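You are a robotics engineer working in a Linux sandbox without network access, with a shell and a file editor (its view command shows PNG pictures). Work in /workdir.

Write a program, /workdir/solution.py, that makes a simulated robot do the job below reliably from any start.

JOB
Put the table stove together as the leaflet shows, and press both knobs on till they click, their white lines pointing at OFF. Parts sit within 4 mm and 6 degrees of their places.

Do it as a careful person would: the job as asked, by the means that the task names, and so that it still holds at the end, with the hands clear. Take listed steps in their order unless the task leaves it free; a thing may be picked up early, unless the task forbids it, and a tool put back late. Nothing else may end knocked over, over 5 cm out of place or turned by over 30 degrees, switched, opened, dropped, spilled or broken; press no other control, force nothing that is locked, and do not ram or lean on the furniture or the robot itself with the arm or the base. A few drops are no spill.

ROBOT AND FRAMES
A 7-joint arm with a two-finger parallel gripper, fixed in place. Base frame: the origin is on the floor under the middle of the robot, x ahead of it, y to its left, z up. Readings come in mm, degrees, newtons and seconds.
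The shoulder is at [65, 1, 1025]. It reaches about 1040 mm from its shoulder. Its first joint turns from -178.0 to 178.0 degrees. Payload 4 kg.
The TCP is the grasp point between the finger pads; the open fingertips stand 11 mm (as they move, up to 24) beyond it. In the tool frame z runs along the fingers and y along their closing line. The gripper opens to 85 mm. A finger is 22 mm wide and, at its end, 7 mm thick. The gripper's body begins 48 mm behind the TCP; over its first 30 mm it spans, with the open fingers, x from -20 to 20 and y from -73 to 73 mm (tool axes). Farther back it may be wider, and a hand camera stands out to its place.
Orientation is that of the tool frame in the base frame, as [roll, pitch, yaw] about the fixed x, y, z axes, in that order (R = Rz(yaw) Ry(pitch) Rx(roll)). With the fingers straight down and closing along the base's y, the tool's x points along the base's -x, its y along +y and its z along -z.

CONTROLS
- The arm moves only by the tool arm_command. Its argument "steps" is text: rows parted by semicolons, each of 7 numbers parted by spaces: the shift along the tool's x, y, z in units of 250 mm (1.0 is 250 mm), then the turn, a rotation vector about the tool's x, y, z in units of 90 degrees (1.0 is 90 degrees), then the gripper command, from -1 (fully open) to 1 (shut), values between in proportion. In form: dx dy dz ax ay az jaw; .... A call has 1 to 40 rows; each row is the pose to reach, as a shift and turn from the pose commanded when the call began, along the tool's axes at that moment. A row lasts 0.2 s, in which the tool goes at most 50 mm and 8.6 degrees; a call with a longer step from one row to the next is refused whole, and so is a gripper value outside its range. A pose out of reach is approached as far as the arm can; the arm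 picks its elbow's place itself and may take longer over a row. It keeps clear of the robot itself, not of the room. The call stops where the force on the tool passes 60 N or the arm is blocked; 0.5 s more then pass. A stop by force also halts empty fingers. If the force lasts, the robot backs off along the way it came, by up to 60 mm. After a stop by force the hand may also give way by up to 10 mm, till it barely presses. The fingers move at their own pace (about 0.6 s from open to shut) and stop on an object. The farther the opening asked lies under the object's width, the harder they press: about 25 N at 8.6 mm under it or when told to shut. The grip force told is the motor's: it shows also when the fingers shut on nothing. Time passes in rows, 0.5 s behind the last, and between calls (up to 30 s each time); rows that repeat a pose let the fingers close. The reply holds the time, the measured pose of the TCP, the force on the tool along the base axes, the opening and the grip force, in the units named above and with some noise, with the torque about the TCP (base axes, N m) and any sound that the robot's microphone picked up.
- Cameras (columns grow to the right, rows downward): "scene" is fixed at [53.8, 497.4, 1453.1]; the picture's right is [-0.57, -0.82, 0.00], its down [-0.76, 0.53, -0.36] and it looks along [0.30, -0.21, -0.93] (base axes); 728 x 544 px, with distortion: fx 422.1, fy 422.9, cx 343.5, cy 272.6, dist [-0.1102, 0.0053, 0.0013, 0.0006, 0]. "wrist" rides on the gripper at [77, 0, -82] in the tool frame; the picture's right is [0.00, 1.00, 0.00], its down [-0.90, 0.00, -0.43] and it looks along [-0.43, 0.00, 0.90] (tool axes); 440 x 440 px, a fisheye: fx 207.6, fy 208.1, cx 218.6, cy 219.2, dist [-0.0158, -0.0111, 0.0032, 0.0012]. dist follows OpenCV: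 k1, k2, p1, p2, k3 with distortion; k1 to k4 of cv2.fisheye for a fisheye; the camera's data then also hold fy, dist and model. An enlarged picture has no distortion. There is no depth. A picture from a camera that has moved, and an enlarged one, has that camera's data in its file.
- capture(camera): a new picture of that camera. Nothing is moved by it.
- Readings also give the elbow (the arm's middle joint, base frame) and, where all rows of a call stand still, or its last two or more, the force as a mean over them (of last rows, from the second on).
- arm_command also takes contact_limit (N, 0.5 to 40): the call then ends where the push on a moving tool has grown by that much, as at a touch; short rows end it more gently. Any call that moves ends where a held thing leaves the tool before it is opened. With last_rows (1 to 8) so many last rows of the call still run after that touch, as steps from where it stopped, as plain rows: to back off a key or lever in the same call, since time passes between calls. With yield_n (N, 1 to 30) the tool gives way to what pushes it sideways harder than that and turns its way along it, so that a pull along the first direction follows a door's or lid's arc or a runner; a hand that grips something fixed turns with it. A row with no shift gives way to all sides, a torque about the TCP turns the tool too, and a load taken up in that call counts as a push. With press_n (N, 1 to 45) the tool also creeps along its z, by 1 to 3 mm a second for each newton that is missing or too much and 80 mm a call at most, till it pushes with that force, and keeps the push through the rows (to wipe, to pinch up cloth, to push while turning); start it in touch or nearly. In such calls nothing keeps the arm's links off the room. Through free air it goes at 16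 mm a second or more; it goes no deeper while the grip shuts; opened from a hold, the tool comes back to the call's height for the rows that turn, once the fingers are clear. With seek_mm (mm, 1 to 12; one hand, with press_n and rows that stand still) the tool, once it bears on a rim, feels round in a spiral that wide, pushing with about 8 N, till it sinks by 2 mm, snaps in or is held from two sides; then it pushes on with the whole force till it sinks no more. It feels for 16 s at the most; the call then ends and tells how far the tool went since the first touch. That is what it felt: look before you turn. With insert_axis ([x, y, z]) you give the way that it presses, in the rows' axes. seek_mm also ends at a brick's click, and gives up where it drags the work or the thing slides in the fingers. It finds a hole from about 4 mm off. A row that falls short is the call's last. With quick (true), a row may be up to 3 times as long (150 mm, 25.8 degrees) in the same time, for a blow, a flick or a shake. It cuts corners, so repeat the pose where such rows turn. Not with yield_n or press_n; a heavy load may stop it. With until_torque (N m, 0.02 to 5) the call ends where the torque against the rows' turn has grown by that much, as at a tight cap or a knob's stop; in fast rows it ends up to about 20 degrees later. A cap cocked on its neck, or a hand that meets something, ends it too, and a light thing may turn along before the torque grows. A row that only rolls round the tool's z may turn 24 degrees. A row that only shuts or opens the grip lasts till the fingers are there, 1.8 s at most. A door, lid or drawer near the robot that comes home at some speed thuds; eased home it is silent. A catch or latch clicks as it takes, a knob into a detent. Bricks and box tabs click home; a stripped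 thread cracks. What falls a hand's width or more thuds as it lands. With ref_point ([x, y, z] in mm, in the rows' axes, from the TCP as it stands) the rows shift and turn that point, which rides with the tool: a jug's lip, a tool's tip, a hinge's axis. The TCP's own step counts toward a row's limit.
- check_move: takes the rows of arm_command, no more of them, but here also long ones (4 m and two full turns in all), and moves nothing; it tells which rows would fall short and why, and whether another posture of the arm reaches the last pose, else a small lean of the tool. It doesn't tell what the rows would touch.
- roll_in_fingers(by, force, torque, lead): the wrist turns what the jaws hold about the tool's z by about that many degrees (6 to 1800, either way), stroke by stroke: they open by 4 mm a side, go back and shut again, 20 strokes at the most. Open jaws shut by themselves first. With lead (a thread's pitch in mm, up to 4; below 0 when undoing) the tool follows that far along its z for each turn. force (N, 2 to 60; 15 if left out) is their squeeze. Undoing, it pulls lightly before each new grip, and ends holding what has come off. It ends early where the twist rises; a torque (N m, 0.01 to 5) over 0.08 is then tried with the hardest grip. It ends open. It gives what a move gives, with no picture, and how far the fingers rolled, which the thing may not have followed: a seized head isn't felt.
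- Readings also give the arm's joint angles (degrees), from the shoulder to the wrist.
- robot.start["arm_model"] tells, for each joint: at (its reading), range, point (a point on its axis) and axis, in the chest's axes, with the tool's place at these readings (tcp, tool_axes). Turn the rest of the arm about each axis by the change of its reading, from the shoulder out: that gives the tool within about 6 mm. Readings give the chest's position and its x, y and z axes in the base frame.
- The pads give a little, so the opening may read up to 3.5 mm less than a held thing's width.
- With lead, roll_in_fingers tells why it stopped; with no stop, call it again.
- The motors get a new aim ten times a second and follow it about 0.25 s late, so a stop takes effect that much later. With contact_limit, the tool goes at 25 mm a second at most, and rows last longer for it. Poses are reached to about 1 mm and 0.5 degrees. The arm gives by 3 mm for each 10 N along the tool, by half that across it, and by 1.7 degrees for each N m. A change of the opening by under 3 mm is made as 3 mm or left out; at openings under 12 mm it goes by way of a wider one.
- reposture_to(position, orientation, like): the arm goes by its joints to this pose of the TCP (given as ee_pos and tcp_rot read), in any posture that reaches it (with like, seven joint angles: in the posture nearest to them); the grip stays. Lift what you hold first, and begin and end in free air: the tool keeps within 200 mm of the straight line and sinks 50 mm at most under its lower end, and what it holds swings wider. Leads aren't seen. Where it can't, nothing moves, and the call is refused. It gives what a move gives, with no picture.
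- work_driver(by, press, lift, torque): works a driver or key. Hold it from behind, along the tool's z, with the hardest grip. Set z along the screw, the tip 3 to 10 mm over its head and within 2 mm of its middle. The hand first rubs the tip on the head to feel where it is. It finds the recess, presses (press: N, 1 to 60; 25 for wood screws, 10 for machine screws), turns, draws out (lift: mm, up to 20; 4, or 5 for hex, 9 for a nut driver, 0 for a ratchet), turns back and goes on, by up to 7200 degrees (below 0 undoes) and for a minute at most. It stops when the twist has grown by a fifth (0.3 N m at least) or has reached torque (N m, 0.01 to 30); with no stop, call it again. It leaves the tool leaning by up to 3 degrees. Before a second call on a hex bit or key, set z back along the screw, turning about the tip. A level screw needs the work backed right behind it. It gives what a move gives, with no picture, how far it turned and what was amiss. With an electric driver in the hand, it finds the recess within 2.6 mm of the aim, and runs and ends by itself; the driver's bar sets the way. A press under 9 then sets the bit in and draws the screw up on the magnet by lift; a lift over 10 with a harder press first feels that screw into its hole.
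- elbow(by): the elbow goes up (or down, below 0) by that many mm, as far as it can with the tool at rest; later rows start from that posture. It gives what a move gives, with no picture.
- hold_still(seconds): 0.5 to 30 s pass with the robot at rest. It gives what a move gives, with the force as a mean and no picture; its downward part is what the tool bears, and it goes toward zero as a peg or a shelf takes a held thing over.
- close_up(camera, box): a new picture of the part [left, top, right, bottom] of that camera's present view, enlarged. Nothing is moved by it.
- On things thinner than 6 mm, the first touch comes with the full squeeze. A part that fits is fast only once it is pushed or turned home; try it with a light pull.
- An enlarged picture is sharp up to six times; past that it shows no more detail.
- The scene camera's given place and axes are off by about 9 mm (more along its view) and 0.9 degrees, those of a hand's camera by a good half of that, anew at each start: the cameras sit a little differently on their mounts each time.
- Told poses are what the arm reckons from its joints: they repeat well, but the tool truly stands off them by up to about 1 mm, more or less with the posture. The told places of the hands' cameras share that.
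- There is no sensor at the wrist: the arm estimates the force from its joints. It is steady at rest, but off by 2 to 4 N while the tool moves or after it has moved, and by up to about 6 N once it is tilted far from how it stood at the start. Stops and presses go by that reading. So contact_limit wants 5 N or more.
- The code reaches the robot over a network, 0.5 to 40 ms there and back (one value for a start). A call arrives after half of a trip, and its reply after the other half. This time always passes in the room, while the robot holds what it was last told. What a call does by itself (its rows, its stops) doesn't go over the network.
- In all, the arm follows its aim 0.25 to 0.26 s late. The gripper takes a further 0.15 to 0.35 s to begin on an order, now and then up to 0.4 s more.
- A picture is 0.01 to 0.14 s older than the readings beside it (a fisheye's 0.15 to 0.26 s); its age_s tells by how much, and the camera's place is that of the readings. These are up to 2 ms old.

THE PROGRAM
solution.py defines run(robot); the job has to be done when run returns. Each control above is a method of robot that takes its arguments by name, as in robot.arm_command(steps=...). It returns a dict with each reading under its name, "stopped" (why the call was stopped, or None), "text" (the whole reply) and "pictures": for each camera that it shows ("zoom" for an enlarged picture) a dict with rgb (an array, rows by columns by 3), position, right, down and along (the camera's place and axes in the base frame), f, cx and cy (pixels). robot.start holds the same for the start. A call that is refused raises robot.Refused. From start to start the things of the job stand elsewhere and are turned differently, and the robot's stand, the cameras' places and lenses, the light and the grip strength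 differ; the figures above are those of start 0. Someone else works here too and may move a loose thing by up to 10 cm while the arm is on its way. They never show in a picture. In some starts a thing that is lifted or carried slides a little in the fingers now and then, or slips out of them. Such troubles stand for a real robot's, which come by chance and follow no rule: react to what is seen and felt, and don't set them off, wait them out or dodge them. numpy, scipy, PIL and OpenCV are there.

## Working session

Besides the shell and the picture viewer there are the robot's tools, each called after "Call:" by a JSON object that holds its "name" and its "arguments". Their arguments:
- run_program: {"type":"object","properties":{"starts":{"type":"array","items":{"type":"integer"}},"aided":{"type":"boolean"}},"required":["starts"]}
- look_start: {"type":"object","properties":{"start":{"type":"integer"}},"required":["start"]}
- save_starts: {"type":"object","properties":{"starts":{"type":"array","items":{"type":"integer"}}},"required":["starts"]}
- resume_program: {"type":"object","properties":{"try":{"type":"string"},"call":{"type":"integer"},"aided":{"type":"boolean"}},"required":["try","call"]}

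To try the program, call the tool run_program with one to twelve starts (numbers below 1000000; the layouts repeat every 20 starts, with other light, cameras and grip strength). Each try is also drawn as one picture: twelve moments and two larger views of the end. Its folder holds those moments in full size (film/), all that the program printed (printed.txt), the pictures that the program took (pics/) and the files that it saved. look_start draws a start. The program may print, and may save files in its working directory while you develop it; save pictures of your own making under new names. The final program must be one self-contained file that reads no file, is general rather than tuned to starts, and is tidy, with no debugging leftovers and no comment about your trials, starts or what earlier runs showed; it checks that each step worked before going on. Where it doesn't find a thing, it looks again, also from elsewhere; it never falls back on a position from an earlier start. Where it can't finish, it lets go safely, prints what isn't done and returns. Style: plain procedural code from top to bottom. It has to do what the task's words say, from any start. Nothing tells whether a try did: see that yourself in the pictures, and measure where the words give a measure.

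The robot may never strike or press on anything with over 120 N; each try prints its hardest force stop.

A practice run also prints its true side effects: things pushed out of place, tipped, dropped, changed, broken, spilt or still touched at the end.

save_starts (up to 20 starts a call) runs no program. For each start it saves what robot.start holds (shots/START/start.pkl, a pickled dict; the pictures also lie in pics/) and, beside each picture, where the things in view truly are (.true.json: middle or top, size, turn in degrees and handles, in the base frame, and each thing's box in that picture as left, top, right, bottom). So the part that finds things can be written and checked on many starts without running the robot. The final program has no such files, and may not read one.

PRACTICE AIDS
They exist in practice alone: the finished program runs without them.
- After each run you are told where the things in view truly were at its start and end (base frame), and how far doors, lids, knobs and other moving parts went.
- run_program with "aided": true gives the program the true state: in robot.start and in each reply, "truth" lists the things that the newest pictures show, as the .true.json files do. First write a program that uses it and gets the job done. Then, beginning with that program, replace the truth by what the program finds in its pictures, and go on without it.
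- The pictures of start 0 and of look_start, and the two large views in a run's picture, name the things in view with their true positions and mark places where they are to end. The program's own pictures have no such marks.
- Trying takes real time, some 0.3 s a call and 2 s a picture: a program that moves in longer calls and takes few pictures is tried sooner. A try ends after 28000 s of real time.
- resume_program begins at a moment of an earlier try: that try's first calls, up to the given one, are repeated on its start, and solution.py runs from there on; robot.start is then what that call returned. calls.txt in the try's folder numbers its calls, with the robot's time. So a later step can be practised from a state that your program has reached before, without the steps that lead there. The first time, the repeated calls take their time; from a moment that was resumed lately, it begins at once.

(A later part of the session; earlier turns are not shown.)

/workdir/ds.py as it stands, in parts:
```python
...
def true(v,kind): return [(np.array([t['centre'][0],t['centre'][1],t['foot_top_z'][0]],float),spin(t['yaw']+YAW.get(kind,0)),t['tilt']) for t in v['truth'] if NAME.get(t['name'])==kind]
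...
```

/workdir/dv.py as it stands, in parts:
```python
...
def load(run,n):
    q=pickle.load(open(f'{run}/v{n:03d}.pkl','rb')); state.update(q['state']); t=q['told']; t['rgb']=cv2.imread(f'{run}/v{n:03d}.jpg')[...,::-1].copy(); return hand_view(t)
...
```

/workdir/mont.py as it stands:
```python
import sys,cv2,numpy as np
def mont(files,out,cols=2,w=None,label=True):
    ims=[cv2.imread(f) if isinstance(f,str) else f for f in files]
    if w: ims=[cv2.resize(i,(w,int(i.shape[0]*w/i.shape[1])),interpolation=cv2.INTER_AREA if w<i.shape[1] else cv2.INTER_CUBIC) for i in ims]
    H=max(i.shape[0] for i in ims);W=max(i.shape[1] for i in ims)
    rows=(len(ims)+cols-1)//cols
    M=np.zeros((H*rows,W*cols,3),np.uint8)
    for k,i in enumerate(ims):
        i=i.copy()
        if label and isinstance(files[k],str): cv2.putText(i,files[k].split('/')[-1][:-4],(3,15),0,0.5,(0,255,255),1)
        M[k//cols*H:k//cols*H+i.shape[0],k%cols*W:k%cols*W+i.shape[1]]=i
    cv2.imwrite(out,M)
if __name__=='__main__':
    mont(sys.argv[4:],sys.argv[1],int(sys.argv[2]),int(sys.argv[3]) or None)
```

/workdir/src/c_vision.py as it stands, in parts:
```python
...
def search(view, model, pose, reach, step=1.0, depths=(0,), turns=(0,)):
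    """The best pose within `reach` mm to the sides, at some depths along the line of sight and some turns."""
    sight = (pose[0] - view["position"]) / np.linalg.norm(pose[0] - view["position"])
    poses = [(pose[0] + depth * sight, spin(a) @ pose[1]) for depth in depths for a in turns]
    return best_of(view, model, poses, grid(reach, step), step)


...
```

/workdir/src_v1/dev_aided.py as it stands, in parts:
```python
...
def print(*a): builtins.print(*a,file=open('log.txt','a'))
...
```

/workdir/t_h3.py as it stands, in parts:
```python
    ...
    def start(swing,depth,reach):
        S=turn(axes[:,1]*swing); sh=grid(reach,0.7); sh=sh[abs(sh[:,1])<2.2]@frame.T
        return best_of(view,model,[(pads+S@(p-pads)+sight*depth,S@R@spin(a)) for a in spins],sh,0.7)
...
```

```bash
cd /workdir && cat src/e_job.py src/z_dev.py build.sh
```

```text
# ---------------------------------------------------------------- choosing a grip

def posts(but=None):
    """Upright cylinders (x, y, top, radius) that enclose the parts and what stands out of the stove."""
    rows = [[*on_stove(at, z)[0], radius] for at, z, radius in STOVE_POSTS]
    parts = [(thing["kind"], thing["pose"]) for thing in state["loose"] if thing is not but]
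    for kind, (p, R) in parts + [(kind, seat_of(kind, at)) for kind, at in state["placed"]]:
        radius, height = SIZES[kind]
        if kind == "support":
            rows += [[*(p + R @ unit(a) * r + UP * height), 13] for a in (0, 90, 180, 270) for r in (53, 78)]
            radius, height = 80, 6
        rows.append([*(p + UP * height), radius])
    return np.array(rows)


def hand_points(gap):
    """Points on the outside of the fingers, the gripper, the wrist and the camera, in tool axes."""
    tip, half = tip_length(gap), gap / 2
    slices = [(-11, 11, half + 7, tip), (-11, 11, half + 11, tip - 12), (-11, 11, half + 16, tip - 25),
              (-19, 19, half + 32, tip - 40), (-20, 20, half + 32, -55), (-40, 40, 40, -78), (-45, 45, 45, -160),
              (-55, 55, 55, -310), (50, 98, 22, -64)]
    return np.array([(x, y, z) for x0, x1, w, z in slices for x in (x0, (x0 + x1) / 2, x1) for y in (-w, 0, w)])


def crowding(points, obstacles, bounds):
    """By how much points come closer than is comfortable to obstacles, the stove or the edge of the known space."""
    def distance(out):
        return np.linalg.norm(np.maximum(out, 0), axis=-1) + np.minimum(out.max(-1), 0)

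    aside = np.linalg.norm(points[:, None, :2] - obstacles[:, :2], axis=2) - obstacles[:, 3]
    to_things = distance(np.stack([aside, points[:, None, 2] - obstacles[:, 2]], -1)).min()
    local = (points - state["stove"][0]) @ spin(state["away"] - 90)
    to_stove = distance(np.column_stack([abs(local[:, :2]) - STOVE_HALF, local[:, 2]])).min()
    beyond = max(0, bounds[0] - local[:, 0].min(), local[:, 0].max() - bounds[1], local[:, 1].max() - bounds[2])
    return max(0, 12 - to_things) ** 2 / 4 + max(0, 14 - to_stove) ** 2 / 4 + beyond / 2


def grip_pose(kind, base, heading, lean):
    """The hand's pose when it holds a part whose base is here. A support is held by the arm nearest the wrist."""
    width, tips = GRIPS[kind]
    axes = hand_axes(heading, lean)
    if kind == "support":
        return base - unit(heading) * 54 + UP * 59 - axes[:, 2] * (tip_length(width) - 11), axes
    return base + UP * (tips + 11 * abs(np.sin(np.radians(lean)))) - axes[:, 2] * tip_length(width), axes


def standoff(kind, heading):
    """From a seat to where its part is held so that the camera sees the seat past it."""
    return -unit(heading) * (0 if kind == "support" else SIZES[kind][0] + 38)


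def plan_grip(thing, seat):
    """The heading and lean to take a part with, and the heading to set it down with."""
    kind, (base, R) = thing["kind"], thing["pose"]
    obstacles = posts(but=thing)
    points = hand_points(GRIPS[kind][0] + OPENING)
    spots = [((other["pose"][0] - state["stove"][0]) @ spin(state["away"] - 90), SIZES[other["kind"]][0])
             for other in state["loose"] + [thing]]
    state["bounds"] = (min(state["bounds"][0], *(p[0] - r for p, r in spots)),
                       max(state["bounds"][1], *(p[0] + r for p, r in spots)), state["bounds"][2])

    def cost(base, heading, lean, behind):
        p, axes = grip_pose(kind, base, heading, lean)
        twist = abs(wrap(heading - outward(p)))
        bounds = (*state["bounds"][:2], max(state["bounds"][2], behind))
        eye = {"position": p + axes @ state["camera at"] + UP * 20}
        hidden = behind_stove(eye, base + SIZES[kind][0] * np.array([unit(a) for a in range(0, 360, 45)])).mean()
        return (10 * (out_of_reach(p, axes) + out_of_reach(p + UP * 70, axes)) + 0.04 * twist + max(0, twist - 160)
                + 12 * hidden + crowding(p + points @ axes.T, obstacles, bounds))

    yaw, seat_yaw = angle_of(R[:, 0]), angle_of(seat[1][:, 0])
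    if kind == "knob":
        choices = [([yaw + a], [seat_yaw + a]) for a in (0, 180)]
    elif kind == "support":
        choices = [(yaw + np.arange(0, 360, 90), seat_yaw + np.arange(0, 360, 90))]
    else:
        choices = [(state["away"] + np.arange(-165, 166, 15), outward(seat[0]) + np.array([0, -30, 30]))]
    behind, plans = spots[-1][0][1] + spots[-1][1] + 30, []
    for lean in range(-12, 46, 3):
        for takes, sets in choices:
            take = min((cost(base, heading, lean, behind), heading) for heading in takes)
            put = min((cost(seat[0], heading, lean, 0) + 10 * out_of_reach(
                *grip_pose(kind, seat[0] + standoff(kind, heading) + UP * 70, heading, lean)), heading) for heading in sets)
            plans.append((take[0] + put[0] + abs(lean), take[1], lean, put[1]))
    return min(plans)[1:]


# ---------------------------------------------------------------- taking a part

def held_pose():
    return state["p"] + state["R"] @ state["held"][0], state["R"] @ state["held"][1]


def set_held(pose):
    state["held"] = (pose[0] - state["p"]) @ state["R"], state["R"].T @ pose[1]


def hand_pose_for(pose):
    """Where the hand must be for the part that it holds to have this pose."""
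    axes = pose[1] @ state["held"][1].T
    return pose[0] - axes @ state["held"][0], axes


def holds(kind):
    return GRIPS[kind][0] - min(4, GRIPS[kind][0] / 2) < state["gap"] < GRIPS[kind][0] + 4


def check_hold(robot, kind):
    """See how the part lies in the fingers, where it may have slid or swung. False if it is not there."""
    rest(robot)
    if not holds(kind):
        return False
    pose, quality = fit_in_hand(look_at(robot, kind, held_pose(), 10), kind, held_pose())
    if quality > 0.5:
        set_held(pose)
    return True


def let_go(robot, kind):
    """Open the fingers, which is safe only with the part standing, and draw the hand up."""
    set_gap(robot, GRIPS[kind][0] + OPENING)
    move(robot, state["p"] + UP * 65, step=20)
    set_gap(robot, min(85, GRIPS[kind][0] + 40), wait=False)
    state["held"] = None


def approach(robot, thing, seat):
    """Bring the open fingers over a part and measure it. Returns the part, as it now lies, and the plan to grip it."""
    kind = thing["kind"]
    heading, lean, _ = plan_grip(thing, seat)
    set_gap(robot, min(85, GRIPS[kind][0] + 40), wait=False)
    for _ in range(3):
        p, axes = grip_pose(kind, thing["pose"][0], heading, lean)
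        if np.linalg.norm((p - state["p"])[:2]) < 25 and abs(wrap(heading - heading_of(state["R"]))) < 20:
            move(robot, p + UP * 75, axes)
            rest(robot)
        else:
            travel(robot, p + UP * 75, axes)
        look_around(robot)
        pose, quality = measure(robot, kind, thing["pose"], 12, free=kind != "knob")
        seen = {"kind": kind, "pose": pose, "score": quality}
        if quality < 0.58:
            state["loose"] = [other for other in state["loose"] if other["kind"] != kind or apart(other, thing)]
            return None, None
        thing = seen
        state["loose"] = [other for other in state["loose"] if apart(other, thing)] + [thing]
        plan = plan_grip(thing, seat)
        if abs(wrap(plan[0] - heading)) < 16 and abs(plan[1] - lean) < 7:
            return thing, plan
        heading, lean, _ = plan
    return None, None


def take(robot, thing, plan):
    """Look once more from just above the part, grip it and lift it. True if it is in the hand."""
    kind, (heading, lean, _) = thing["kind"], plan
    width, tips = GRIPS[kind]
    above = UP * (SIZES[kind][1] - tips + 9)
    p, axes = grip_pose(kind, thing["pose"][0], heading, lean)
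    set_gap(robot, width + OPENING, wait=False)
    stopped = move(robot, p + above + UP * 20, axes, step=15) or move(robot, p + above, axes, step=10, contact_limit=10)
    rest(robot)
    pose, quality = measure(robot, kind, thing["pose"], 4, turns=(-2, 0, 2), free=kind != "knob")
    state["loose"] = [other for other in state["loose"] if other is not thing]
    if stopped or quality < 0.55:
        move(robot, state["p"] + UP * 60, step=20)
        return False
    if kind in ("support", "knob"):
        heading += wrap(angle_of(pose[1][:, 0]) - heading, 90)
    p, axes = grip_pose(kind, pose[0], heading, lean)
    settle(robot, p + above, axes)
    move(robot, p, axes, step=3, contact_limit=8)
    if state["p"][2] > p[2] + 2.5:
        move(robot, state["p"] + UP * 60, step=20)
        return False
    settle(robot, p, axes, 0.6)
    set_gap(robot, 0)
    set_held((pose[0] - axes[:, 1] * ((pose[0] - state["p"]) @ axes[:, 1]), pose[1]))
    if holds(kind) and not move(robot, state["p"] + UP * 20, step=4, contact_limit=15) and check_hold(robot, kind):
        return True
    put_back(robot, kind)
    return False


def put_back(robot, kind):
    """Lower whatever the fingers still hold until it stands, and let go."""
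    rest(robot)
    if holds(kind):
        move(robot, state["p"] - UP * (held_pose()[0][2] - table_height() + 2), step=3, contact_limit=7)
    let_go(robot, kind)


# ---------------------------------------------------------------- setting a part in its place

def carry(robot, kind, goal):
    """Carry the part, upright and just high enough, to above a pose. Returns why it stopped, or None."""
    p, R = held_pose()
    obstacles = posts()
    path = np.linspace(p[:2], goal[0][:2], 40)
    gaps = np.linalg.norm(path[:, None] - obstacles[:, :2], axis=2).min(0) - obstacles[:, 3] - SIZES[kind][0]
    swings = kind == "support"
    z = max(state["stove"][0][2] + 14, *obstacles[gaps < (120 if swings else 25), 2], goal[0][2]) + (26 if swings else 16)
    return (move(robot, *hand_pose_for((np.array([*p[:2], z]), level(R))), step=20)
            or move(robot, *hand_pose_for((np.array([*goal[0][:2], z]), goal[1])), step=30))


def aim(robot, kind, at, seat, heading):
    """Carry the part up to its seat and measure what it goes on. Returns the seat as seen, or None."""
    mark, z = GOES_ON[kind]
    mark = f"{'large' if at == LARGE_BURNER else 'small'} tube" if mark == "tube" else mark
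    R = level(held_pose()[1])
    R = spin(heading - heading_of(state["R"])) @ R
    if kind in ("support", "knob"):
        R = spin(wrap(angle_of(seat[1][:, 0]) - angle_of(R[:, 0]), 90)) @ R
    for further in (0, 25):
        if carry(robot, kind, (seat[0] + standoff(kind, heading) - unit(heading) * further, R)) or not check_hold(robot, kind):
            return None
        (p, _), quality = measure(robot, mark, on_stove(at, z), 6 + further, free=False)
        if quality > 0.6:
            centring = np.clip((on_stove(at, z)[0] - p) / 2, -0.5, 0.5) * (mark in GRIPS)
            return p + centring + UP * (SEATS[kind][0] - z), R
    return None


def lower(robot, kind, seat):
    """Set the part down on its seat until it touches. Returns how far above the seat it came to a stop."""
    hover = seat[0] + UP * (SEATS[kind][1] + 4), seat[1]
    p, axes = hand_pose_for(hover)
    over = np.array([*p[:2], max(p[2], state["p"][2])])
    if move(robot, over, axes, step=20) or move(robot, p, axes, step=8, contact_limit=10) or settle(robot, p, axes):
        return None
    for _ in range(2):
        move(robot, p - UP * (SEATS[kind][1] + 9), axes, step=1.5, contact_limit=6)
        if not holds(kind):
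            return None
        if held_pose()[0][2] - seat[0][2] < SEATED:
            break
    return held_pose()[0][2] - seat[0][2]


def feel_for_seat(robot):
    """Let the part feel its way from a rim into its seat, and leave the hand resting lightly."""
    down = [float(v) for v in -UP @ state["R"]]
    if not send(robot, [(state["p"], state["R"])] * 3, press_n=10, seek_mm=3, insert_axis=down)["stopped"]:
        move(robot, state["p"] - UP * 12, step=1.5, contact_limit=5)


def press_home(robot):
    """Push straight down, harder and harder, and take back what the arm has given. True if the part has clicked,
    or else withstands a light pull."""
    top, pushed, stopped = state["p"][2], 0, None
    while not (state["clicked"] or stopped or pushed >= 40 or state["force"][2] > 42):
        stopped = send(robot, [(state["p"] - UP * 2, state["R"])] * 3)["stopped"]
        pushed += 2
    if not stopped:
        send(robot, [(state["p"] + UP * max(0, pushed - (top - state["p"][2]) - 1), state["R"])] * 3)
    if not state["clicked"]:
        top = state["p"][2]
        move(robot, state["p"] + UP * 15, step=1.5, contact_limit=6)
        state["clicked"] = holds("knob") and state["p"][2] < top + 2
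    return state["clicked"]


def set_in_place(robot, kind, at, seat, heading):
    """Bring the held part to its seat and push it home. True if it got there."""
    for _ in range(3):
        goal = aim(robot, kind, at, seat, heading)
        if goal is None:
            return False
        R = level(held_pose()[1])
        goal = goal[0], spin(wrap(angle_of(goal[1][:, 0]) - angle_of(R[:, 0]))) @ R
        height = lower(robot, kind, goal)
        if height is not None and height > SEATED and check_hold(robot, kind) and held_pose()[0][2] - goal[0][2] > SEATED:
            feel_for_seat(robot)
        if not holds(kind):
            return False
        if held_pose()[0][2] - goal[0][2] < SEATED and (kind != "knob" or press_home(robot)):
            return True
        move(robot, state["p"] + UP * (SEATS[kind][1] + 6), step=5)
    return False


def sits(kind, pose, seat):
    off = pose[0] - seat[0]
    tilt = np.degrees(np.arccos(min(1, pose[1][2, 2])))
    yaw = wrap(angle_of(pose[1][:, 0]) - angle_of(seat[1][:, 0]), {"support": 90, "knob": 360}.get(kind, 1))
    return np.linalg.norm(off[:2]) < (2.8 if kind == "support" else 3.6) and abs(off[2]) < 3.5 and tilt < 4 and abs(yaw) < 5


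def inspect(robot, kind, seat):
    """Measure the part at a seat, from other sides too if it seems amiss. Returns it, or None if it is not there."""
    radius, height = SIZES[kind]
    thing = None
    for twist in (None, 0, 50):
        if twist is None:
            rest(robot)
        else:
            face(robot, seat[0] + UP * height / 2, 190 + radius / 2, outward(seat[0]) + twist, 15)
        pose, quality = measure(robot, kind, seat, 8, turns=None if "head" in kind else (-6, -3, 0, 3, 6))
        if quality > 0.55:
            thing = {"kind": kind, "pose": pose, "score": quality}
            if sits(kind, pose, seat):
                break
    return thing


# ---------------------------------------------------------------- the job

def fit_part(robot, kind, at, count):
    """Put one of the `count` loose parts of a kind in its place. True once it is seen to sit there."""
    last = misplaced = None
    state["clicked"] = False
    for _ in range(9):
        seat = seat_of(kind, at)
        choice = [misplaced] if misplaced else seek_part(robot, kind, last)[:count]
        if not choice:
            return False
        thing = min(choice, key=lambda thing: np.linalg.norm(thing["pose"][0] - seat[0]))
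        last = thing["pose"][0]
        thing, plan = approach(robot, thing, seat)
        misplaced = None
        if thing is None:
            continue
        if take(robot, thing, plan):
            source = thing["pose"][0], level(held_pose()[1])
            if not set_in_place(robot, kind, at, seat, plan[2]) and holds(kind):
                carry(robot, kind, source)
                put_back(robot, kind)
                check_stove(robot)
            else:
                last = held_pose()[0]
                let_go(robot, kind)
        if np.linalg.norm((last - seat[0])[:2]) < 60:
            misplaced = inspect(robot, kind, seat)
            if misplaced and sits(kind, misplaced["pose"], seat) and (kind != "knob" or state["clicked"]):
                return True
    return False


def begin(robot):
    state["clicked"] = False
    note(robot.start)
    lens = robot.start["pictures"]["wrist"]
    chest = np.array(robot.start["chest position"])
    first, second = robot.start["arm_model"]["point"][:2]
    state.update({"shoulder": chest + [first[0], first[1], second[2]], "jaw": -1.0, "held": None,
                  "lens": lens, "mount": np.zeros(6), "camera at": (lens["position"] - state["p"]) @ state["R"],
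                  "camera axes": state["R"].T @ np.column_stack([lens["right"], lens["down"], lens["along"]]),
                  "loose": [], "placed": [], "bounds": (-STOVE_HALF[0] - 60, STOVE_HALF[0] + 60, STOVE_HALF[1] + 45)})


def assemble(robot):
    if not (find_stove(robot) and calibrate(robot)):
        print("The stove was not found.")
        return
    for spot in SURVEY:
        look_down(robot, beside_stove(*spot, 0))
    for i, (kind, at) in enumerate(STEPS):
        if not fit_part(robot, kind, at, [other for other, _ in STEPS[i:]].count(kind)):
            break
        state["placed"].append((kind, at))
    face(robot, beside_stove(0, -60, 0), 300, state["away"], 25)


def run(robot):
    begin(robot)
    try:
        assemble(robot)
    except robot.Refused as refusal:
        print("The robot refused a call:", refusal)
        if state["held"]:
            put_back(robot, STEPS[len(state["placed"])][0])
    left = STEPS[len(state["placed"]):]
    if left:
        print("Not done:", ", ".join(kind for kind, _ in left))
    else:
        print("The stove is put together, with both knobs at OFF.")


# ---- dev logging
import builtins, pickle, time, traceback
np.set_printoptions(precision=1, suppress=True, linewidth=200)
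_L = open("log.txt", "a"); _D = [0]; _N = [0]; _T = [0.0]; _C = [0]
def _log(*a): builtins.print(" " * _D[0] + f"[{_C[0]} p{_N[0]}]", *a, file=_L, flush=True)
def _f(v):
    if isinstance(v, dict) and "kind" in v: return f"<{v['kind']} {_f(v['pose'])} s{v['score']:.2f}>"
    if isinstance(v, tuple) and len(v) == 2 and getattr(v[1], "shape", 0) == (3, 3):
        return f"{v[0]}y{angle_of(v[1][:, 0]):.1f}t{np.degrees(np.arccos(min(1, abs(v[1][2, 2])))):.1f}"
    if isinstance(v, (tuple, list)): return "(" + " ".join(_f(x) for x in v) + ")"
    if isinstance(v, (float, np.floating)): return f"{v:.2f}"
    if isinstance(v, str): return v[:160]
    return str(v)
def _wrap(name, show=lambda a, k: _f([x for x in a[1:] if getattr(x, "shape", 0) != (3, 3)]), extra=lambda: "", enter=False):
    fn = globals()[name]
    def w(*a, **k):
        if enter: _log(">", name, show(a, k))
        _D[0] += 1
        try: r = fn(*a, **k)
        finally: _D[0] -= 1
        _log(name, "" if enter else show(a, k), "->", _f(r), extra()); return r
    globals()[name] = w
_hv = hand_view
def hand_view(picture):
    v = _hv(picture); _N[0] += 1
    pickle.dump({"told": {k: x for k, x in picture.items() if k != "rgb"}, "state": {k: x for k, x in state.items() if k != "lens"}}, open(f"v{_N[0]:03d}.pkl", "wb"))
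    cv2.imwrite(f"v{_N[0]:03d}.jpg", picture["rgb"][..., ::-1], [cv2.IMWRITE_JPEG_QUALITY, 96])
    return v
_rf = fit_in_hand
def fit_in_hand(*a):
    r = _rf(*a); state["q"] = r[1]; return r
_send = send
def send(robot, poses, **o):
    r = _send(robot, poses, **o)
    if (r["stopped"] and "contact_limit" not in o) or "heard" in r["text"] or "press_n" in o: _log("STOP" if r["stopped"] else "text", (r["stopped"] or "")[:200], r["text"].partition("heard")[2][:60], state["p"], state["force"], state["gap"])
    if not r['stopped'] and np.linalg.norm(state["p"] - poses[-1][0]) > 6 and not state["clicked"] and 'press_n' not in o: _log('SHORT', poses[-1][0], state['p'], r['joint angles'], r['text'].partition('elbow')[2][25:200].replace(chr(10), ' '))
    builtins.print(_C[0], r['joint angles'], state['p'], file=open('joints.txt', 'a'))
    return r
_none = lambda a, k: ""
_wrap("fit_part", enter=True)
_wrap("see_stove", extra=lambda: _f(state["stove"]))
_wrap("calibrate", extra=lambda: f"{_f(state['stove'])} {np.round(state['mount'], 2).tolist()}")
_wrap("look_around", _none, lambda: " ".join(f"{t['kind']}{t['pose'][0][:2].round().astype(int).tolist()}{t['score']:.2f}" for t in state["loose"]))
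_wrap("measure", lambda a, k: _f(a[1:4]))
_wrap("plan_grip", _none)
_wrap("check_hold", _none, lambda: f"{state['held'][0]} tilt {np.degrees(np.cross(UP, held_pose()[1][:, 2]) @ state['R'])} q {state.get('q', 0):.2f} gap {state['gap']}")
_wrap("move_by_joints", extra=lambda: str(state["joints"]))
_wrap("check_stove", extra=lambda: _f(state["stove"]))
for _n in ("take", "set_in_place", "inspect", "put_back"): _wrap(_n, _none)
_wrap("lower", _none, lambda: f"{held_pose()[0]} F{state['force']}")
for _n in ("feel_for_seat", "press_home"): _wrap(_n, _none, lambda: f"{held_pose()[0]} F{state['force']}")
class _R:
    def __init__(s, r): s.r = r; s.start = r.start; s.Refused = r.Refused
    def __getattr__(s, n):
        def f(**k):
            _C[0] += 1; r = getattr(s.r, n)(**k); _T[0] = r.get("t", _T[0]); return r
        return f
_run = run
def run(robot):
    t0 = time.process_time()
    try: _run(_R(robot))
    except Exception: _log(traceback.format_exc()); print(traceback.format_exc()[-600:])
    _log("END", _T[0], "cpu", round(time.process_time() - t0))
#!/bin/bash
cd /workdir; cat src/a_motion.py src/b_shapes.py src/c_vision.py src/d_look.py src/e_job.py > solution.py
[ "$1" = final ] || cat src/z_dev.py $2 >> solution.py
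python3 -m py_compile solution.py && wc -l solution.py
```

```bash
cd /workdir && sed -n 95,132p runs/017_start110/log.txt; ls runs/017_start110 | head -20; cat runs/017_start110/printed.txt; cat dv.py; python3 dv.py 4 017_start110 83 84 85 86 87 88 94 116
```

```text
 [245 p68] plan_grip  -> (34.35 0 45.19) 
 [249 p69] look_around  -> None support[148, 835]0.69 support[681, 216]0.66 knob[249, 290]0.81 cap[170, 409]0.82 knob[191, 339]0.80 small head[346, 235]0.76
 [250 p70] measure (small head [347.9 233.5 740.3]y0.0t0.0 12) -> ([345.2 234.2 740.2]y8.2t0.2 1.00) 
 [250 p70] plan_grip  -> (34.35 0 45.19) 
  [254 p71] measure (small head [345.2 234.2 740.2]y8.2t0.2 4) -> ([344.7 233.9 740.1]y8.2t0.1 0.97) 
  [265 p72] check_hold  -> True [ 0.1  0.8 28.7] tilt [-0.  -0.2  0. ] q 0.93 gap 46.6
 [265 p72] take  -> True 
  [266 p72] STOP stopped in row 6: the held thing left the tool; the commanded pose is now the measured one : thud
stopped in row 6: the held thing left the tool; the c [343.9 233.6 889.1] [-0.6  1.   1.3] 4.1
 [266 p72] set_in_place  -> False 
  [272 p74] measure (small head [403.  136.6 740.3]y0.0t0.0 3) -> ([404.8 135.1 740.3]y6.0t0.0 0.96) 
 [272 p74] look_around  -> None small head[405, 135]1.26 support[148, 835]0.69 support[681, 216]0.66 cap[170, 409]0.82 knob[250, 293]0.73 knob[192, 339]0.64
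 [272 p74] plan_grip  -> (19.35 0 45.19) 
 [276 p75] look_around  -> None support[148, 835]0.69 support[681, 216]0.66 cap[170, 409]0.82 small head[406, 136]0.75 knob[250, 293]0.73 knob[192, 339]0.64
 [277 p76] measure (small head [404.8 135.1 740.3]y6.0t0.0 12) -> ([404.6 134.9 740.2]y6.0t0.2 0.99) 
 [277 p76] plan_grip  -> (19.35 0 45.19) 
  [281 p77] measure (small head [404.6 134.9 740.2]y6.0t0.2 4) -> ([404.3 135.1 740.2]y6.0t0.2 0.97) 
  [292 p78] check_hold  -> True [-0.7  0.9 28.5] tilt [0.1 0.2 0. ] q 0.95 gap 46.2
 [292 p78] take  -> True 
  [296 p79] check_hold  -> True [-0.9  1.1 28.4] tilt [-0.2 -0.2  0. ] q 0.94 gap 46.2
  [297 p80] measure (small cup [492.7 435.5 812.3]y-40.6t0.0 6) -> ([492.4 435.1 812.3]y-40.6t0.0 0.95) 
  [303 p80] lower  -> 0.11 [493.1 435.4 838.4] F[-1.4 -0.3 -0.3]
 [303 p80] set_in_place  -> True 
  [307 p81] measure (small head [492.7 435.5 838.3]y-40.6t0.0 8) -> ([493.2 435.3 838.3]y-38.8t0.2 0.99) 
 [307 p81] inspect  -> <small head [493.2 435.3 838.3]y-38.8t0.2 s0.99> 
[307 p81] fit_part  -> True 
[307 p81] > fit_part (cap (-135.00 29.70) 1)
 [307 p81] plan_grip  -> (79.35 0 69.56) 
 [311 p82] look_around  -> None support[148, 835]0.69 support[681, 216]0.66 cap[170, 408]0.81 knob[250, 293]0.73 knob[191, 340]0.65
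 [312 p83] measure (cap [169.5 409.3 740.3]y0.0t0.0 12) -> ([169.7 407.  739.3]y-0.0t0.3 0.97) 
 [312 p83] plan_grip  -> (79.35 0 69.56) 
  [316 p84] measure (cap [169.7 407.  739.3]y-0.0t0.3 4) -> ([169.8 406.9 739.9]y2.0t0.2 1.00) 
  [327 p85] check_hold  -> True [-0.6  0.6 32.5] tilt [-0.1 -0.1 -0. ] q 1.00 gap 28.1
 [327 p85] take  -> True 
  [328 p85] STOP stopped in row 6: the held thing left the tool; the commanded pose is now the measured one  [170.7 407.7 892.1] [-2.8  0.4  1.5] 0.0
 [328 p85] set_in_place  -> False 
  [334 p87] measure (cap [210.  419.4 740.3]y0.0t0.0 3) -> ([209.2 417.9 740.3]y0.0t0.0 0.00) 
  [335 p88] measure (cap [244.  297.9 740.3]y0.0t0.0 3) -> ([243.1 297.4 740.3]y0.0t0.0 0.34) 
calls.txt
film
film.png
joints.txt
log.txt
pics
printed.txt
solution.py
v001.jpg
v001.pkl
v002.jpg
v002.pkl
v003.jpg
v003.pkl
v004.jpg
v004.pkl
v005.jpg
v005.pkl
v006.jpg
v006.pkl
Not done: cap, support, support, knob, knob
import pickle,glob,os,sys
exec(''.join(open('/workdir/src/'+f).read() for f in ['a_motion.py','b_shapes.py','c_vision.py','d_look.py','e_job.py']))
np.set_printoptions(precision=2,suppress=True,linewidth=170)
from mont import mont
def load(run,n):
    q=pickle.load(open(f'{run}/v{n:03d}.pkl','rb')); state.update(q['state']); t=q['told']; t['rgb']=cv2.imread(f'{run}/v{n:03d}.jpg')[...,::-1].copy(); return hand_view(t)
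def draw(v,model,pose,z=1,im=None):
    if im is None: im=cv2.resize(v['rgb'][...,::-1],None,fx=z,fy=z,interpolation=cv2.INTER_CUBIC)
    local,uv,ac,found,sc=match(v,model,pose,0.6)
    for u,f in zip(project(v,pose[0]+local@pose[1].T),found): cv2.circle(im,tuple(int(round(((a+.5)*z-.5)*16)) for a in u),16,(0,255,0) if f else (0,0,255),-1,cv2.LINE_AA,4)
    return im
if __name__=='__main__':
    fs=[]
    for a in sys.argv[2:]:
        if '_' in a: run='runs/'+a
        else: fs.append(f'{run}/v{int(a):03d}.jpg')
    mont(fs,'v/m.png',int(sys.argv[1]),440)
```

View /workdir/v/m.png

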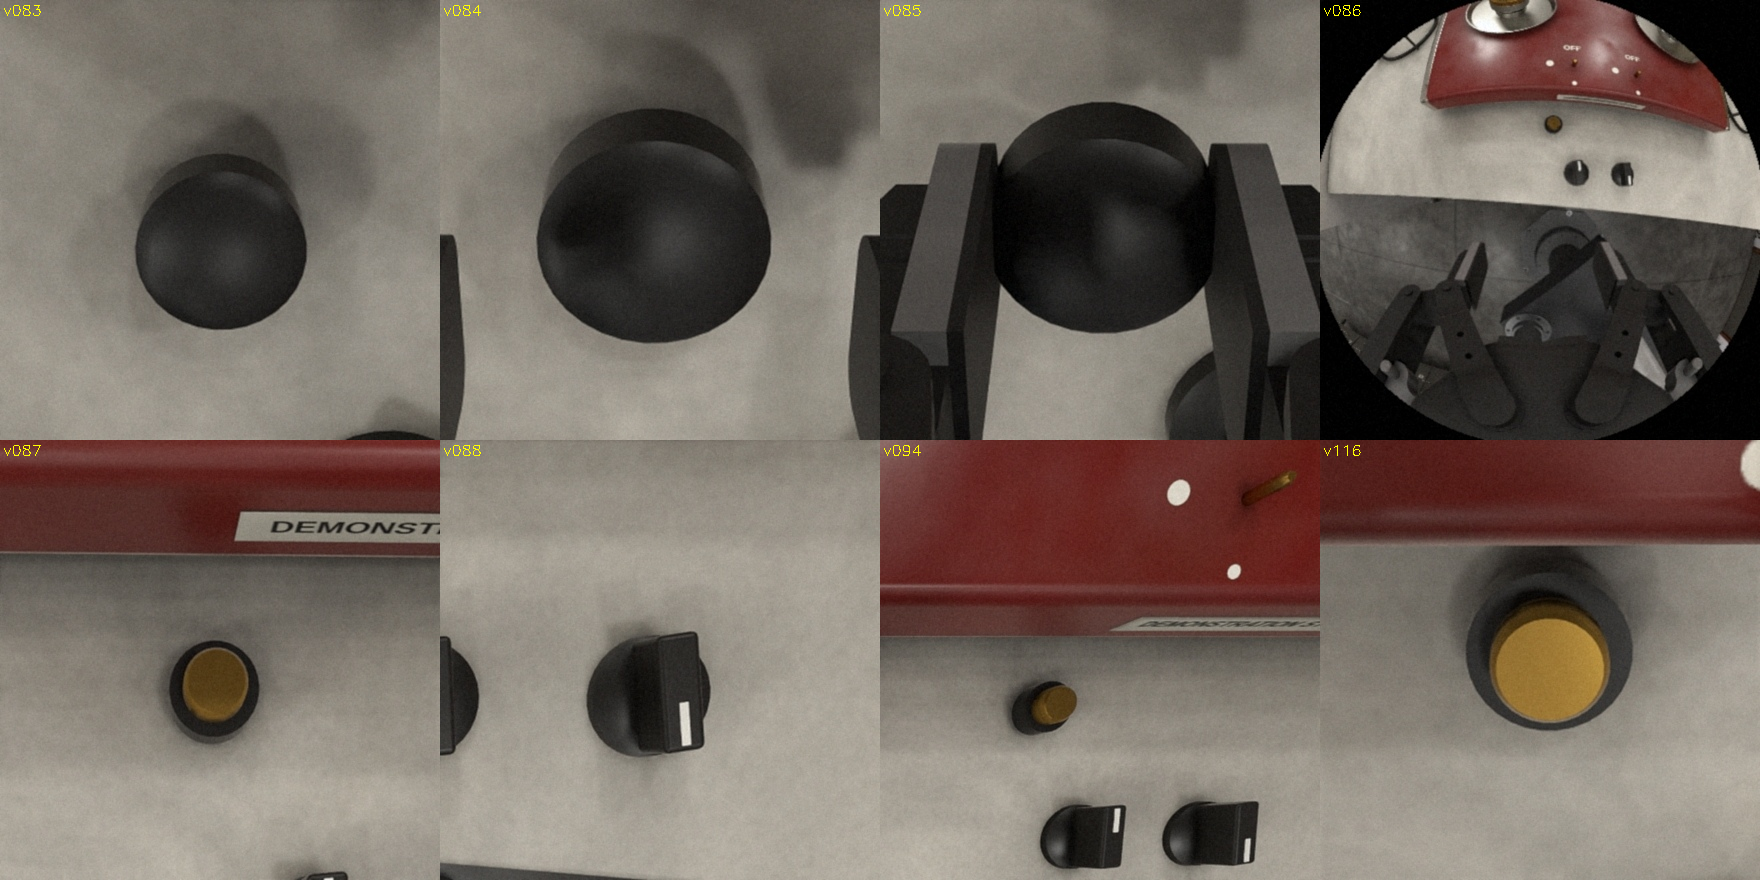

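```bash
cd /workdir && ls runs | sed 's/_.*//' | sort | uniq -c | tr '\n' ' '; echo; python3 - <<'E'
import glob,re
for f in sorted(glob.glob('runs/*/log.txt')):
    if '016_' in f: continue
    kind=None; L=open(f).read().split('\n')
    for i,l in enumerate(L):
        m=re.search(r'> fit_part \(([a-z ]+) ',l)
        if m: kind=m.group(1)
        if 'left the tool' in l and 'STOP' in l:
            prev=[x for x in L[:i] if f'measure ({kind}' in x][-1]
            nxt=[x for x in L[i:] if f'measure ({kind}' in x][:1]
            l2=l+(L[i+1] if 'thud' in l else '')
            print(f[5:-8],kind,re.search(r'row \d+',l).group(0),re.findall(r'\[[-\d. ]+\]',l2)[-2], 'thud' in l,'| was',prev.split('->')[1][:24],'| then',nxt[0].split('->')[1] if nxt else '')
E
cat v/drop.py
```

```text
      1 002       1 003       1 004       1 005       1 006       1 007       1 008       4 009      12 010       2 011       1 012       8 013      12 014       4 015       8 016      12 017 
014_start35 tray row 4 [704.6  91.8 832.1] False | was  ([705.1  93.  738.9]y2. | then  ([704.2  92.3 739.6]y0.0t0.1 0.86) 
014_start35 large cup row 2 [206.6 440.7 795.6] False | was  ([206.9 442.7 739.5]y2. | then  ([207.1 440.6 738.8]y-0.0t0.3 0.97) 
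014_start35 large head row 5 [249.1 374.2 853.4] False | was  ([250.1 375.4 739.8]y-0 | then  ([255.1 371.5 739.5]y8.4t0.1 0.98) 
015_start31 knob row 4 [312.3 367.8 846.6] False | was  ([316.5 370.7 740.7]y38 | then  ([401.2 243.3 740.7]y-23.3t0.0 0.95) 
015_start39 cap row 5 [280.4 480.8 906.5] True | was  ([204.  390.  739.4]y2. | then  ([288.1 408.1 733.6]y-0.0t0.4 0.91) 
017_start106 large head row 6 [350.1 384.6 887.6] False | was  ([352.5 386.4 740.1]y1. | then  ([343.2 389.9 739.9]y1.1t0.0 0.99) 
017_start109 small head row 4 [845.3 270.3 850.8] False | was  ([852.4 277.2 739. ]y5. | then  ([864.  262.1 739.2]y0.6t0.0 0.96) 
017_start110 small head row 6 [343.9 233.6 889.1] True | was  ([344.7 233.9 740.1]y8. | then  ([404.8 135.1 740.3]y6.0t0.0 0.96) 
017_start110 cap row 6 [170.7 407.7 892.1] False | was  ([169.8 406.9 739.9]y2. | then  ([209.2 417.9 740.3]y0.0t0.0 0.00) 
# dev stress: drop each part once somewhere on its way
_rng = np.random.default_rng(); _DR = {"left": None, "kind": None}
_NAME={'drip tray':'tray','large burner cup':'large cup','small burner cup':'small cup','large burner head':'large head','small burner head':'small head','simmer cap':'cap','pan support':'support','stove knob':'knob'}
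_DROP = globals().get("_DROP", set(_NAME.values()))
_fp = fit_part
def fit_part(robot, kind, at, count):
    _DR.update(left=_rng.uniform(0.12, 0.95) if kind in _DROP else None, kind=kind, frac=True)
    return _fp(robot, kind, at, count)
_sip = set_in_place
def set_in_place(robot, kind, at, seat, heading):
    if _DR["left"] is not None and _DR["frac"]:
        _DR.update(left=_DR["left"] * (70 + np.linalg.norm((held_pose()[0] - seat[0])[:2]) - 50), frac=False)
    return _sip(robot, kind, at, seat, heading)
_sd = send
def send(robot, poses, **o):
    if _DR["left"] is not None and not _DR["frac"] and state["held"] is not None and not o:
        d = np.cumsum(np.linalg.norm(np.diff([state["p"]] + [q for q, _ in poses], axis=0), axis=1))
        if d[-1] < _DR["left"]:
            _DR["left"] -= d[-1]
        else:
            k = int(np.argmax(d >= _DR["left"])); _DR["left"] = None; p, R = state["p"], state["R"]
            poses = (list(poses) + [poses[-1]] * 3)[:k + 2]; jo = min(1, max(-1, 1 - 2 * (GRIPS[_DR["kind"]][0] + 25) / 85))
            rows = [[*(R.T @ (q - p) / 250), *(Rotation.from_matrix(R.T @ Q).as_rotvec(degrees=True) / 90), jo if i >= k - 1 else 1] for i, (q, Q) in enumerate(poses)]
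            note(robot.arm_command(steps="; ".join(" ".join(f"{v:.6f}" for v in row) for row in rows)))
            r = _sd(robot, [(state["p"], state["R"])] * 5); robot.hold_still(seconds=1.5); h = held_pose()[0]
            ts = [t for c in ("scene", "wrist") for t in robot.capture(camera=c).get("truth", []) if _NAME.get(t["name"]) == _DR["kind"]]
            t = min(ts, key=lambda t: np.linalg.norm(np.array(t["centre"])[:2] - h[:2])) if ts else None
            S = lambda x: ((np.array(x) - state["stove"][0]) @ state["stove"][1]).round()
            _log("DROP", _DR["kind"], "from", S(h), "to", t and (S(t["centre"]), "tilt", t["tilt"], "foot", round(t["foot_top_z"][0] - state["stove"][0][2])))
            return {**r, "stopped": "dropped"}
    return _sd(robot, poses, **o)
```

```bash
cd /workdir && grep -h DROP runs/016_*/log.txt | awk '{$1="";$2="";print}' | sort | awk '{print}' | cut -c1-130 | grep -v "tilt 0" | head -40; echo; python3 - <<'E'
import glob,re,numpy as np,pickle
seen=set()
for f in sorted(glob.glob('runs/01[3-7]*/log.txt')):
    s=int(re.search(r'start(\d+)',f).group(1))%20
    if s in seen: continue
    seen.add(s)
    q=pickle.load(open(f.replace('log.txt','v030.pkl'),'rb'))['state']
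    p=q['stove'][0]; sh=q['shoulder']; d=p-sh
    print(s,'D %.0f'%np.hypot(*d[:2]),'away-outward %.0f'%(q['away']-np.degrees(np.arctan2(d[1],d[0]))),'sh',sh.round(), 'yaw-away %.0f'%((np.degrees(np.arctan2(q['stove'][1][1,0],q['stove'][1][0,0]))+90-q['away']+90)%360-90))
E
ls shots/0 2>/dev/null; python3 -c "
import json,glob
f=glob.glob('shots/*/pics/*scene*.true.json')[0]
for t in json.load(open(f)) if isinstance(json.load(open(f)),list) else json.load(open(f)).values(): print(str(t)[:260])
"
```

```text
  DROP large cup from [-157. -80. 30.] to (array([-186., -118., 17.]), 'tilt', 0, 'foot', 1)
  DROP large cup from [-188. -121. 30.] to (array([-660., -834., -794.]), 'tilt', 180, 'foot', -810)
  DROP large cup from [-206. -134. 30.] to (array([-230., -165., -51.]), 'tilt', 12, 'foot', -75)
  DROP large head from [-116. -156. 50.] to (array([ -75., -207., -60.]), 'tilt', 0, 'foot', -69)
  DROP small cup from [ 126. -204. 30.] to (array([ 27., -161., -53.]), 'tilt', 0, 'foot', -69)
  DROP small cup from [ 193. -163. 30.] to (array([ 209., -198., -52.]), 'tilt', 52, 'foot', -84)
  DROP small head from [241. 31. 50.] to (array([360., -1., -60.]), 'tilt', 180, 'foot', -69)
  DROP tray from [ 34. -81. 29.] to (array([-40., -86., 6.]), 'tilt', 0, 'foot', 0)
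  DROP tray from [ 5. -99. 30.] to (array([ -67., -164., -11.]), 'tilt', 32, 'foot', -68)
  DROP tray from [-136. -80. 29.] to (array([-196., -89., 6.]), 'tilt', 0, 'foot', 0)
  DROP tray from [-144. -101. 30.] to (array([-203., -108., 7.]), 'tilt', 0, 'foot', 1)
  DROP tray from [-197. -104. 30.] to (array([-262., -140., -13.]), 'tilt', 55, 'foot', -76)
  DROP tray from [-199. -98. 29.] to (array([-257., -113., 7.]), 'tilt', 0, 'foot', 1)
  DROP tray from [-202. -125. 30.] to (array([-258., -143., 4.]), 'tilt', 32, 'foot', -51)
  DROP tray from [-208. -155. 29.] to (array([-266., -177., -25.]), 'tilt', 39, 'foot', -81)
  DROP tray from [-238. -152. 31.] to (array([-274., -182., -28.]), 'tilt', 37, 'foot', -82)
  DROP tray from [-304. -109. 29.] to (array([-343., -113., -64.]), 'tilt', 0, 'foot', -70)
  DROP tray from [-320. -155. 30.] to (array([-344., -161., -63.]), 'tilt', 0, 'foot', -69)
  DROP tray from [-344. -112. 31.] to (array([-345., -112., -64.]), 'tilt', 0, 'foot', -70)
  DROP tray from [106. -92. 31.] to (array([141., -95., 6.]), 'tilt', 0, 'foot', 0)

0 D 655 away-outward -3 sh [  60.    0. 1025.] yaw-away 0
1 D 619 away-outward -5 sh [  60.    0. 1025.] yaw-away 0
2 D 658 away-outward -16 sh [  60.    0. 1025.] yaw-away 0
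3 D 583 away-outward -4 sh [  60.    0. 1025.] yaw-away 0
5 D 701 away-outward 8 sh [  60.    0. 1025.] yaw-away 180
9 D 685 away-outward 1 sh [  60.   -0. 1025.] yaw-away 0
4 D 588 away-outward -6 sh [  60.    0. 1025.] yaw-away 0
14 D 702 away-outward -11 sh [  60.    0. 1025.] yaw-away 0
6 D 699 away-outward -1 sh [  60.    0. 1025.] yaw-away 0
7 D 663 away-outward -10 sh [  60.   -0. 1025.] yaw-away 0
8 D 625 away-outward -7 sh [  60.    0. 1025.] yaw-away 0
10 D 589 away-outward -9 sh [  60.    0. 1025.] yaw-away 0
11 D 630 away-outward 4 sh [  60.   -0. 1025.] yaw-away 0
12 D 634 away-outward -6 sh [  60.    0. 1025.] yaw-away 0
13 D 660 away-outward 1 sh [  60.    0. 1025.] yaw-away 0
15 D 657 away-outward 2 sh [  60.    0. 1025.] yaw-away 0
16 D 622 away-outward -18 sh [  60.    0. 1025.] yaw-away 0
17 D 560 away-outward 4 sh [  60.    0. 1025.] yaw-away 0
18 D 553 away-outward -8 sh [  60.    0. 1025.] yaw-away 0
19 D 647 away-outward -13 sh [  60.   -0. 1025.] yaw-away 0
pics
start.pkl
0.0
[{'name': 'table stove', 'centre': [452.0, 430.0, 782.0], 'size': [542.0, 270.0, 84.0], 'yaw': -45.0, 'tilt': 0, 'foot_top_z': [740.0, 824.0], 'box': [162, 126, 394, 414]}, {'name': 'drip tray', 'centre': [74.0, 676.0, 746.0], 'size': [140.0, 140.0, 12.0], 'ya
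```

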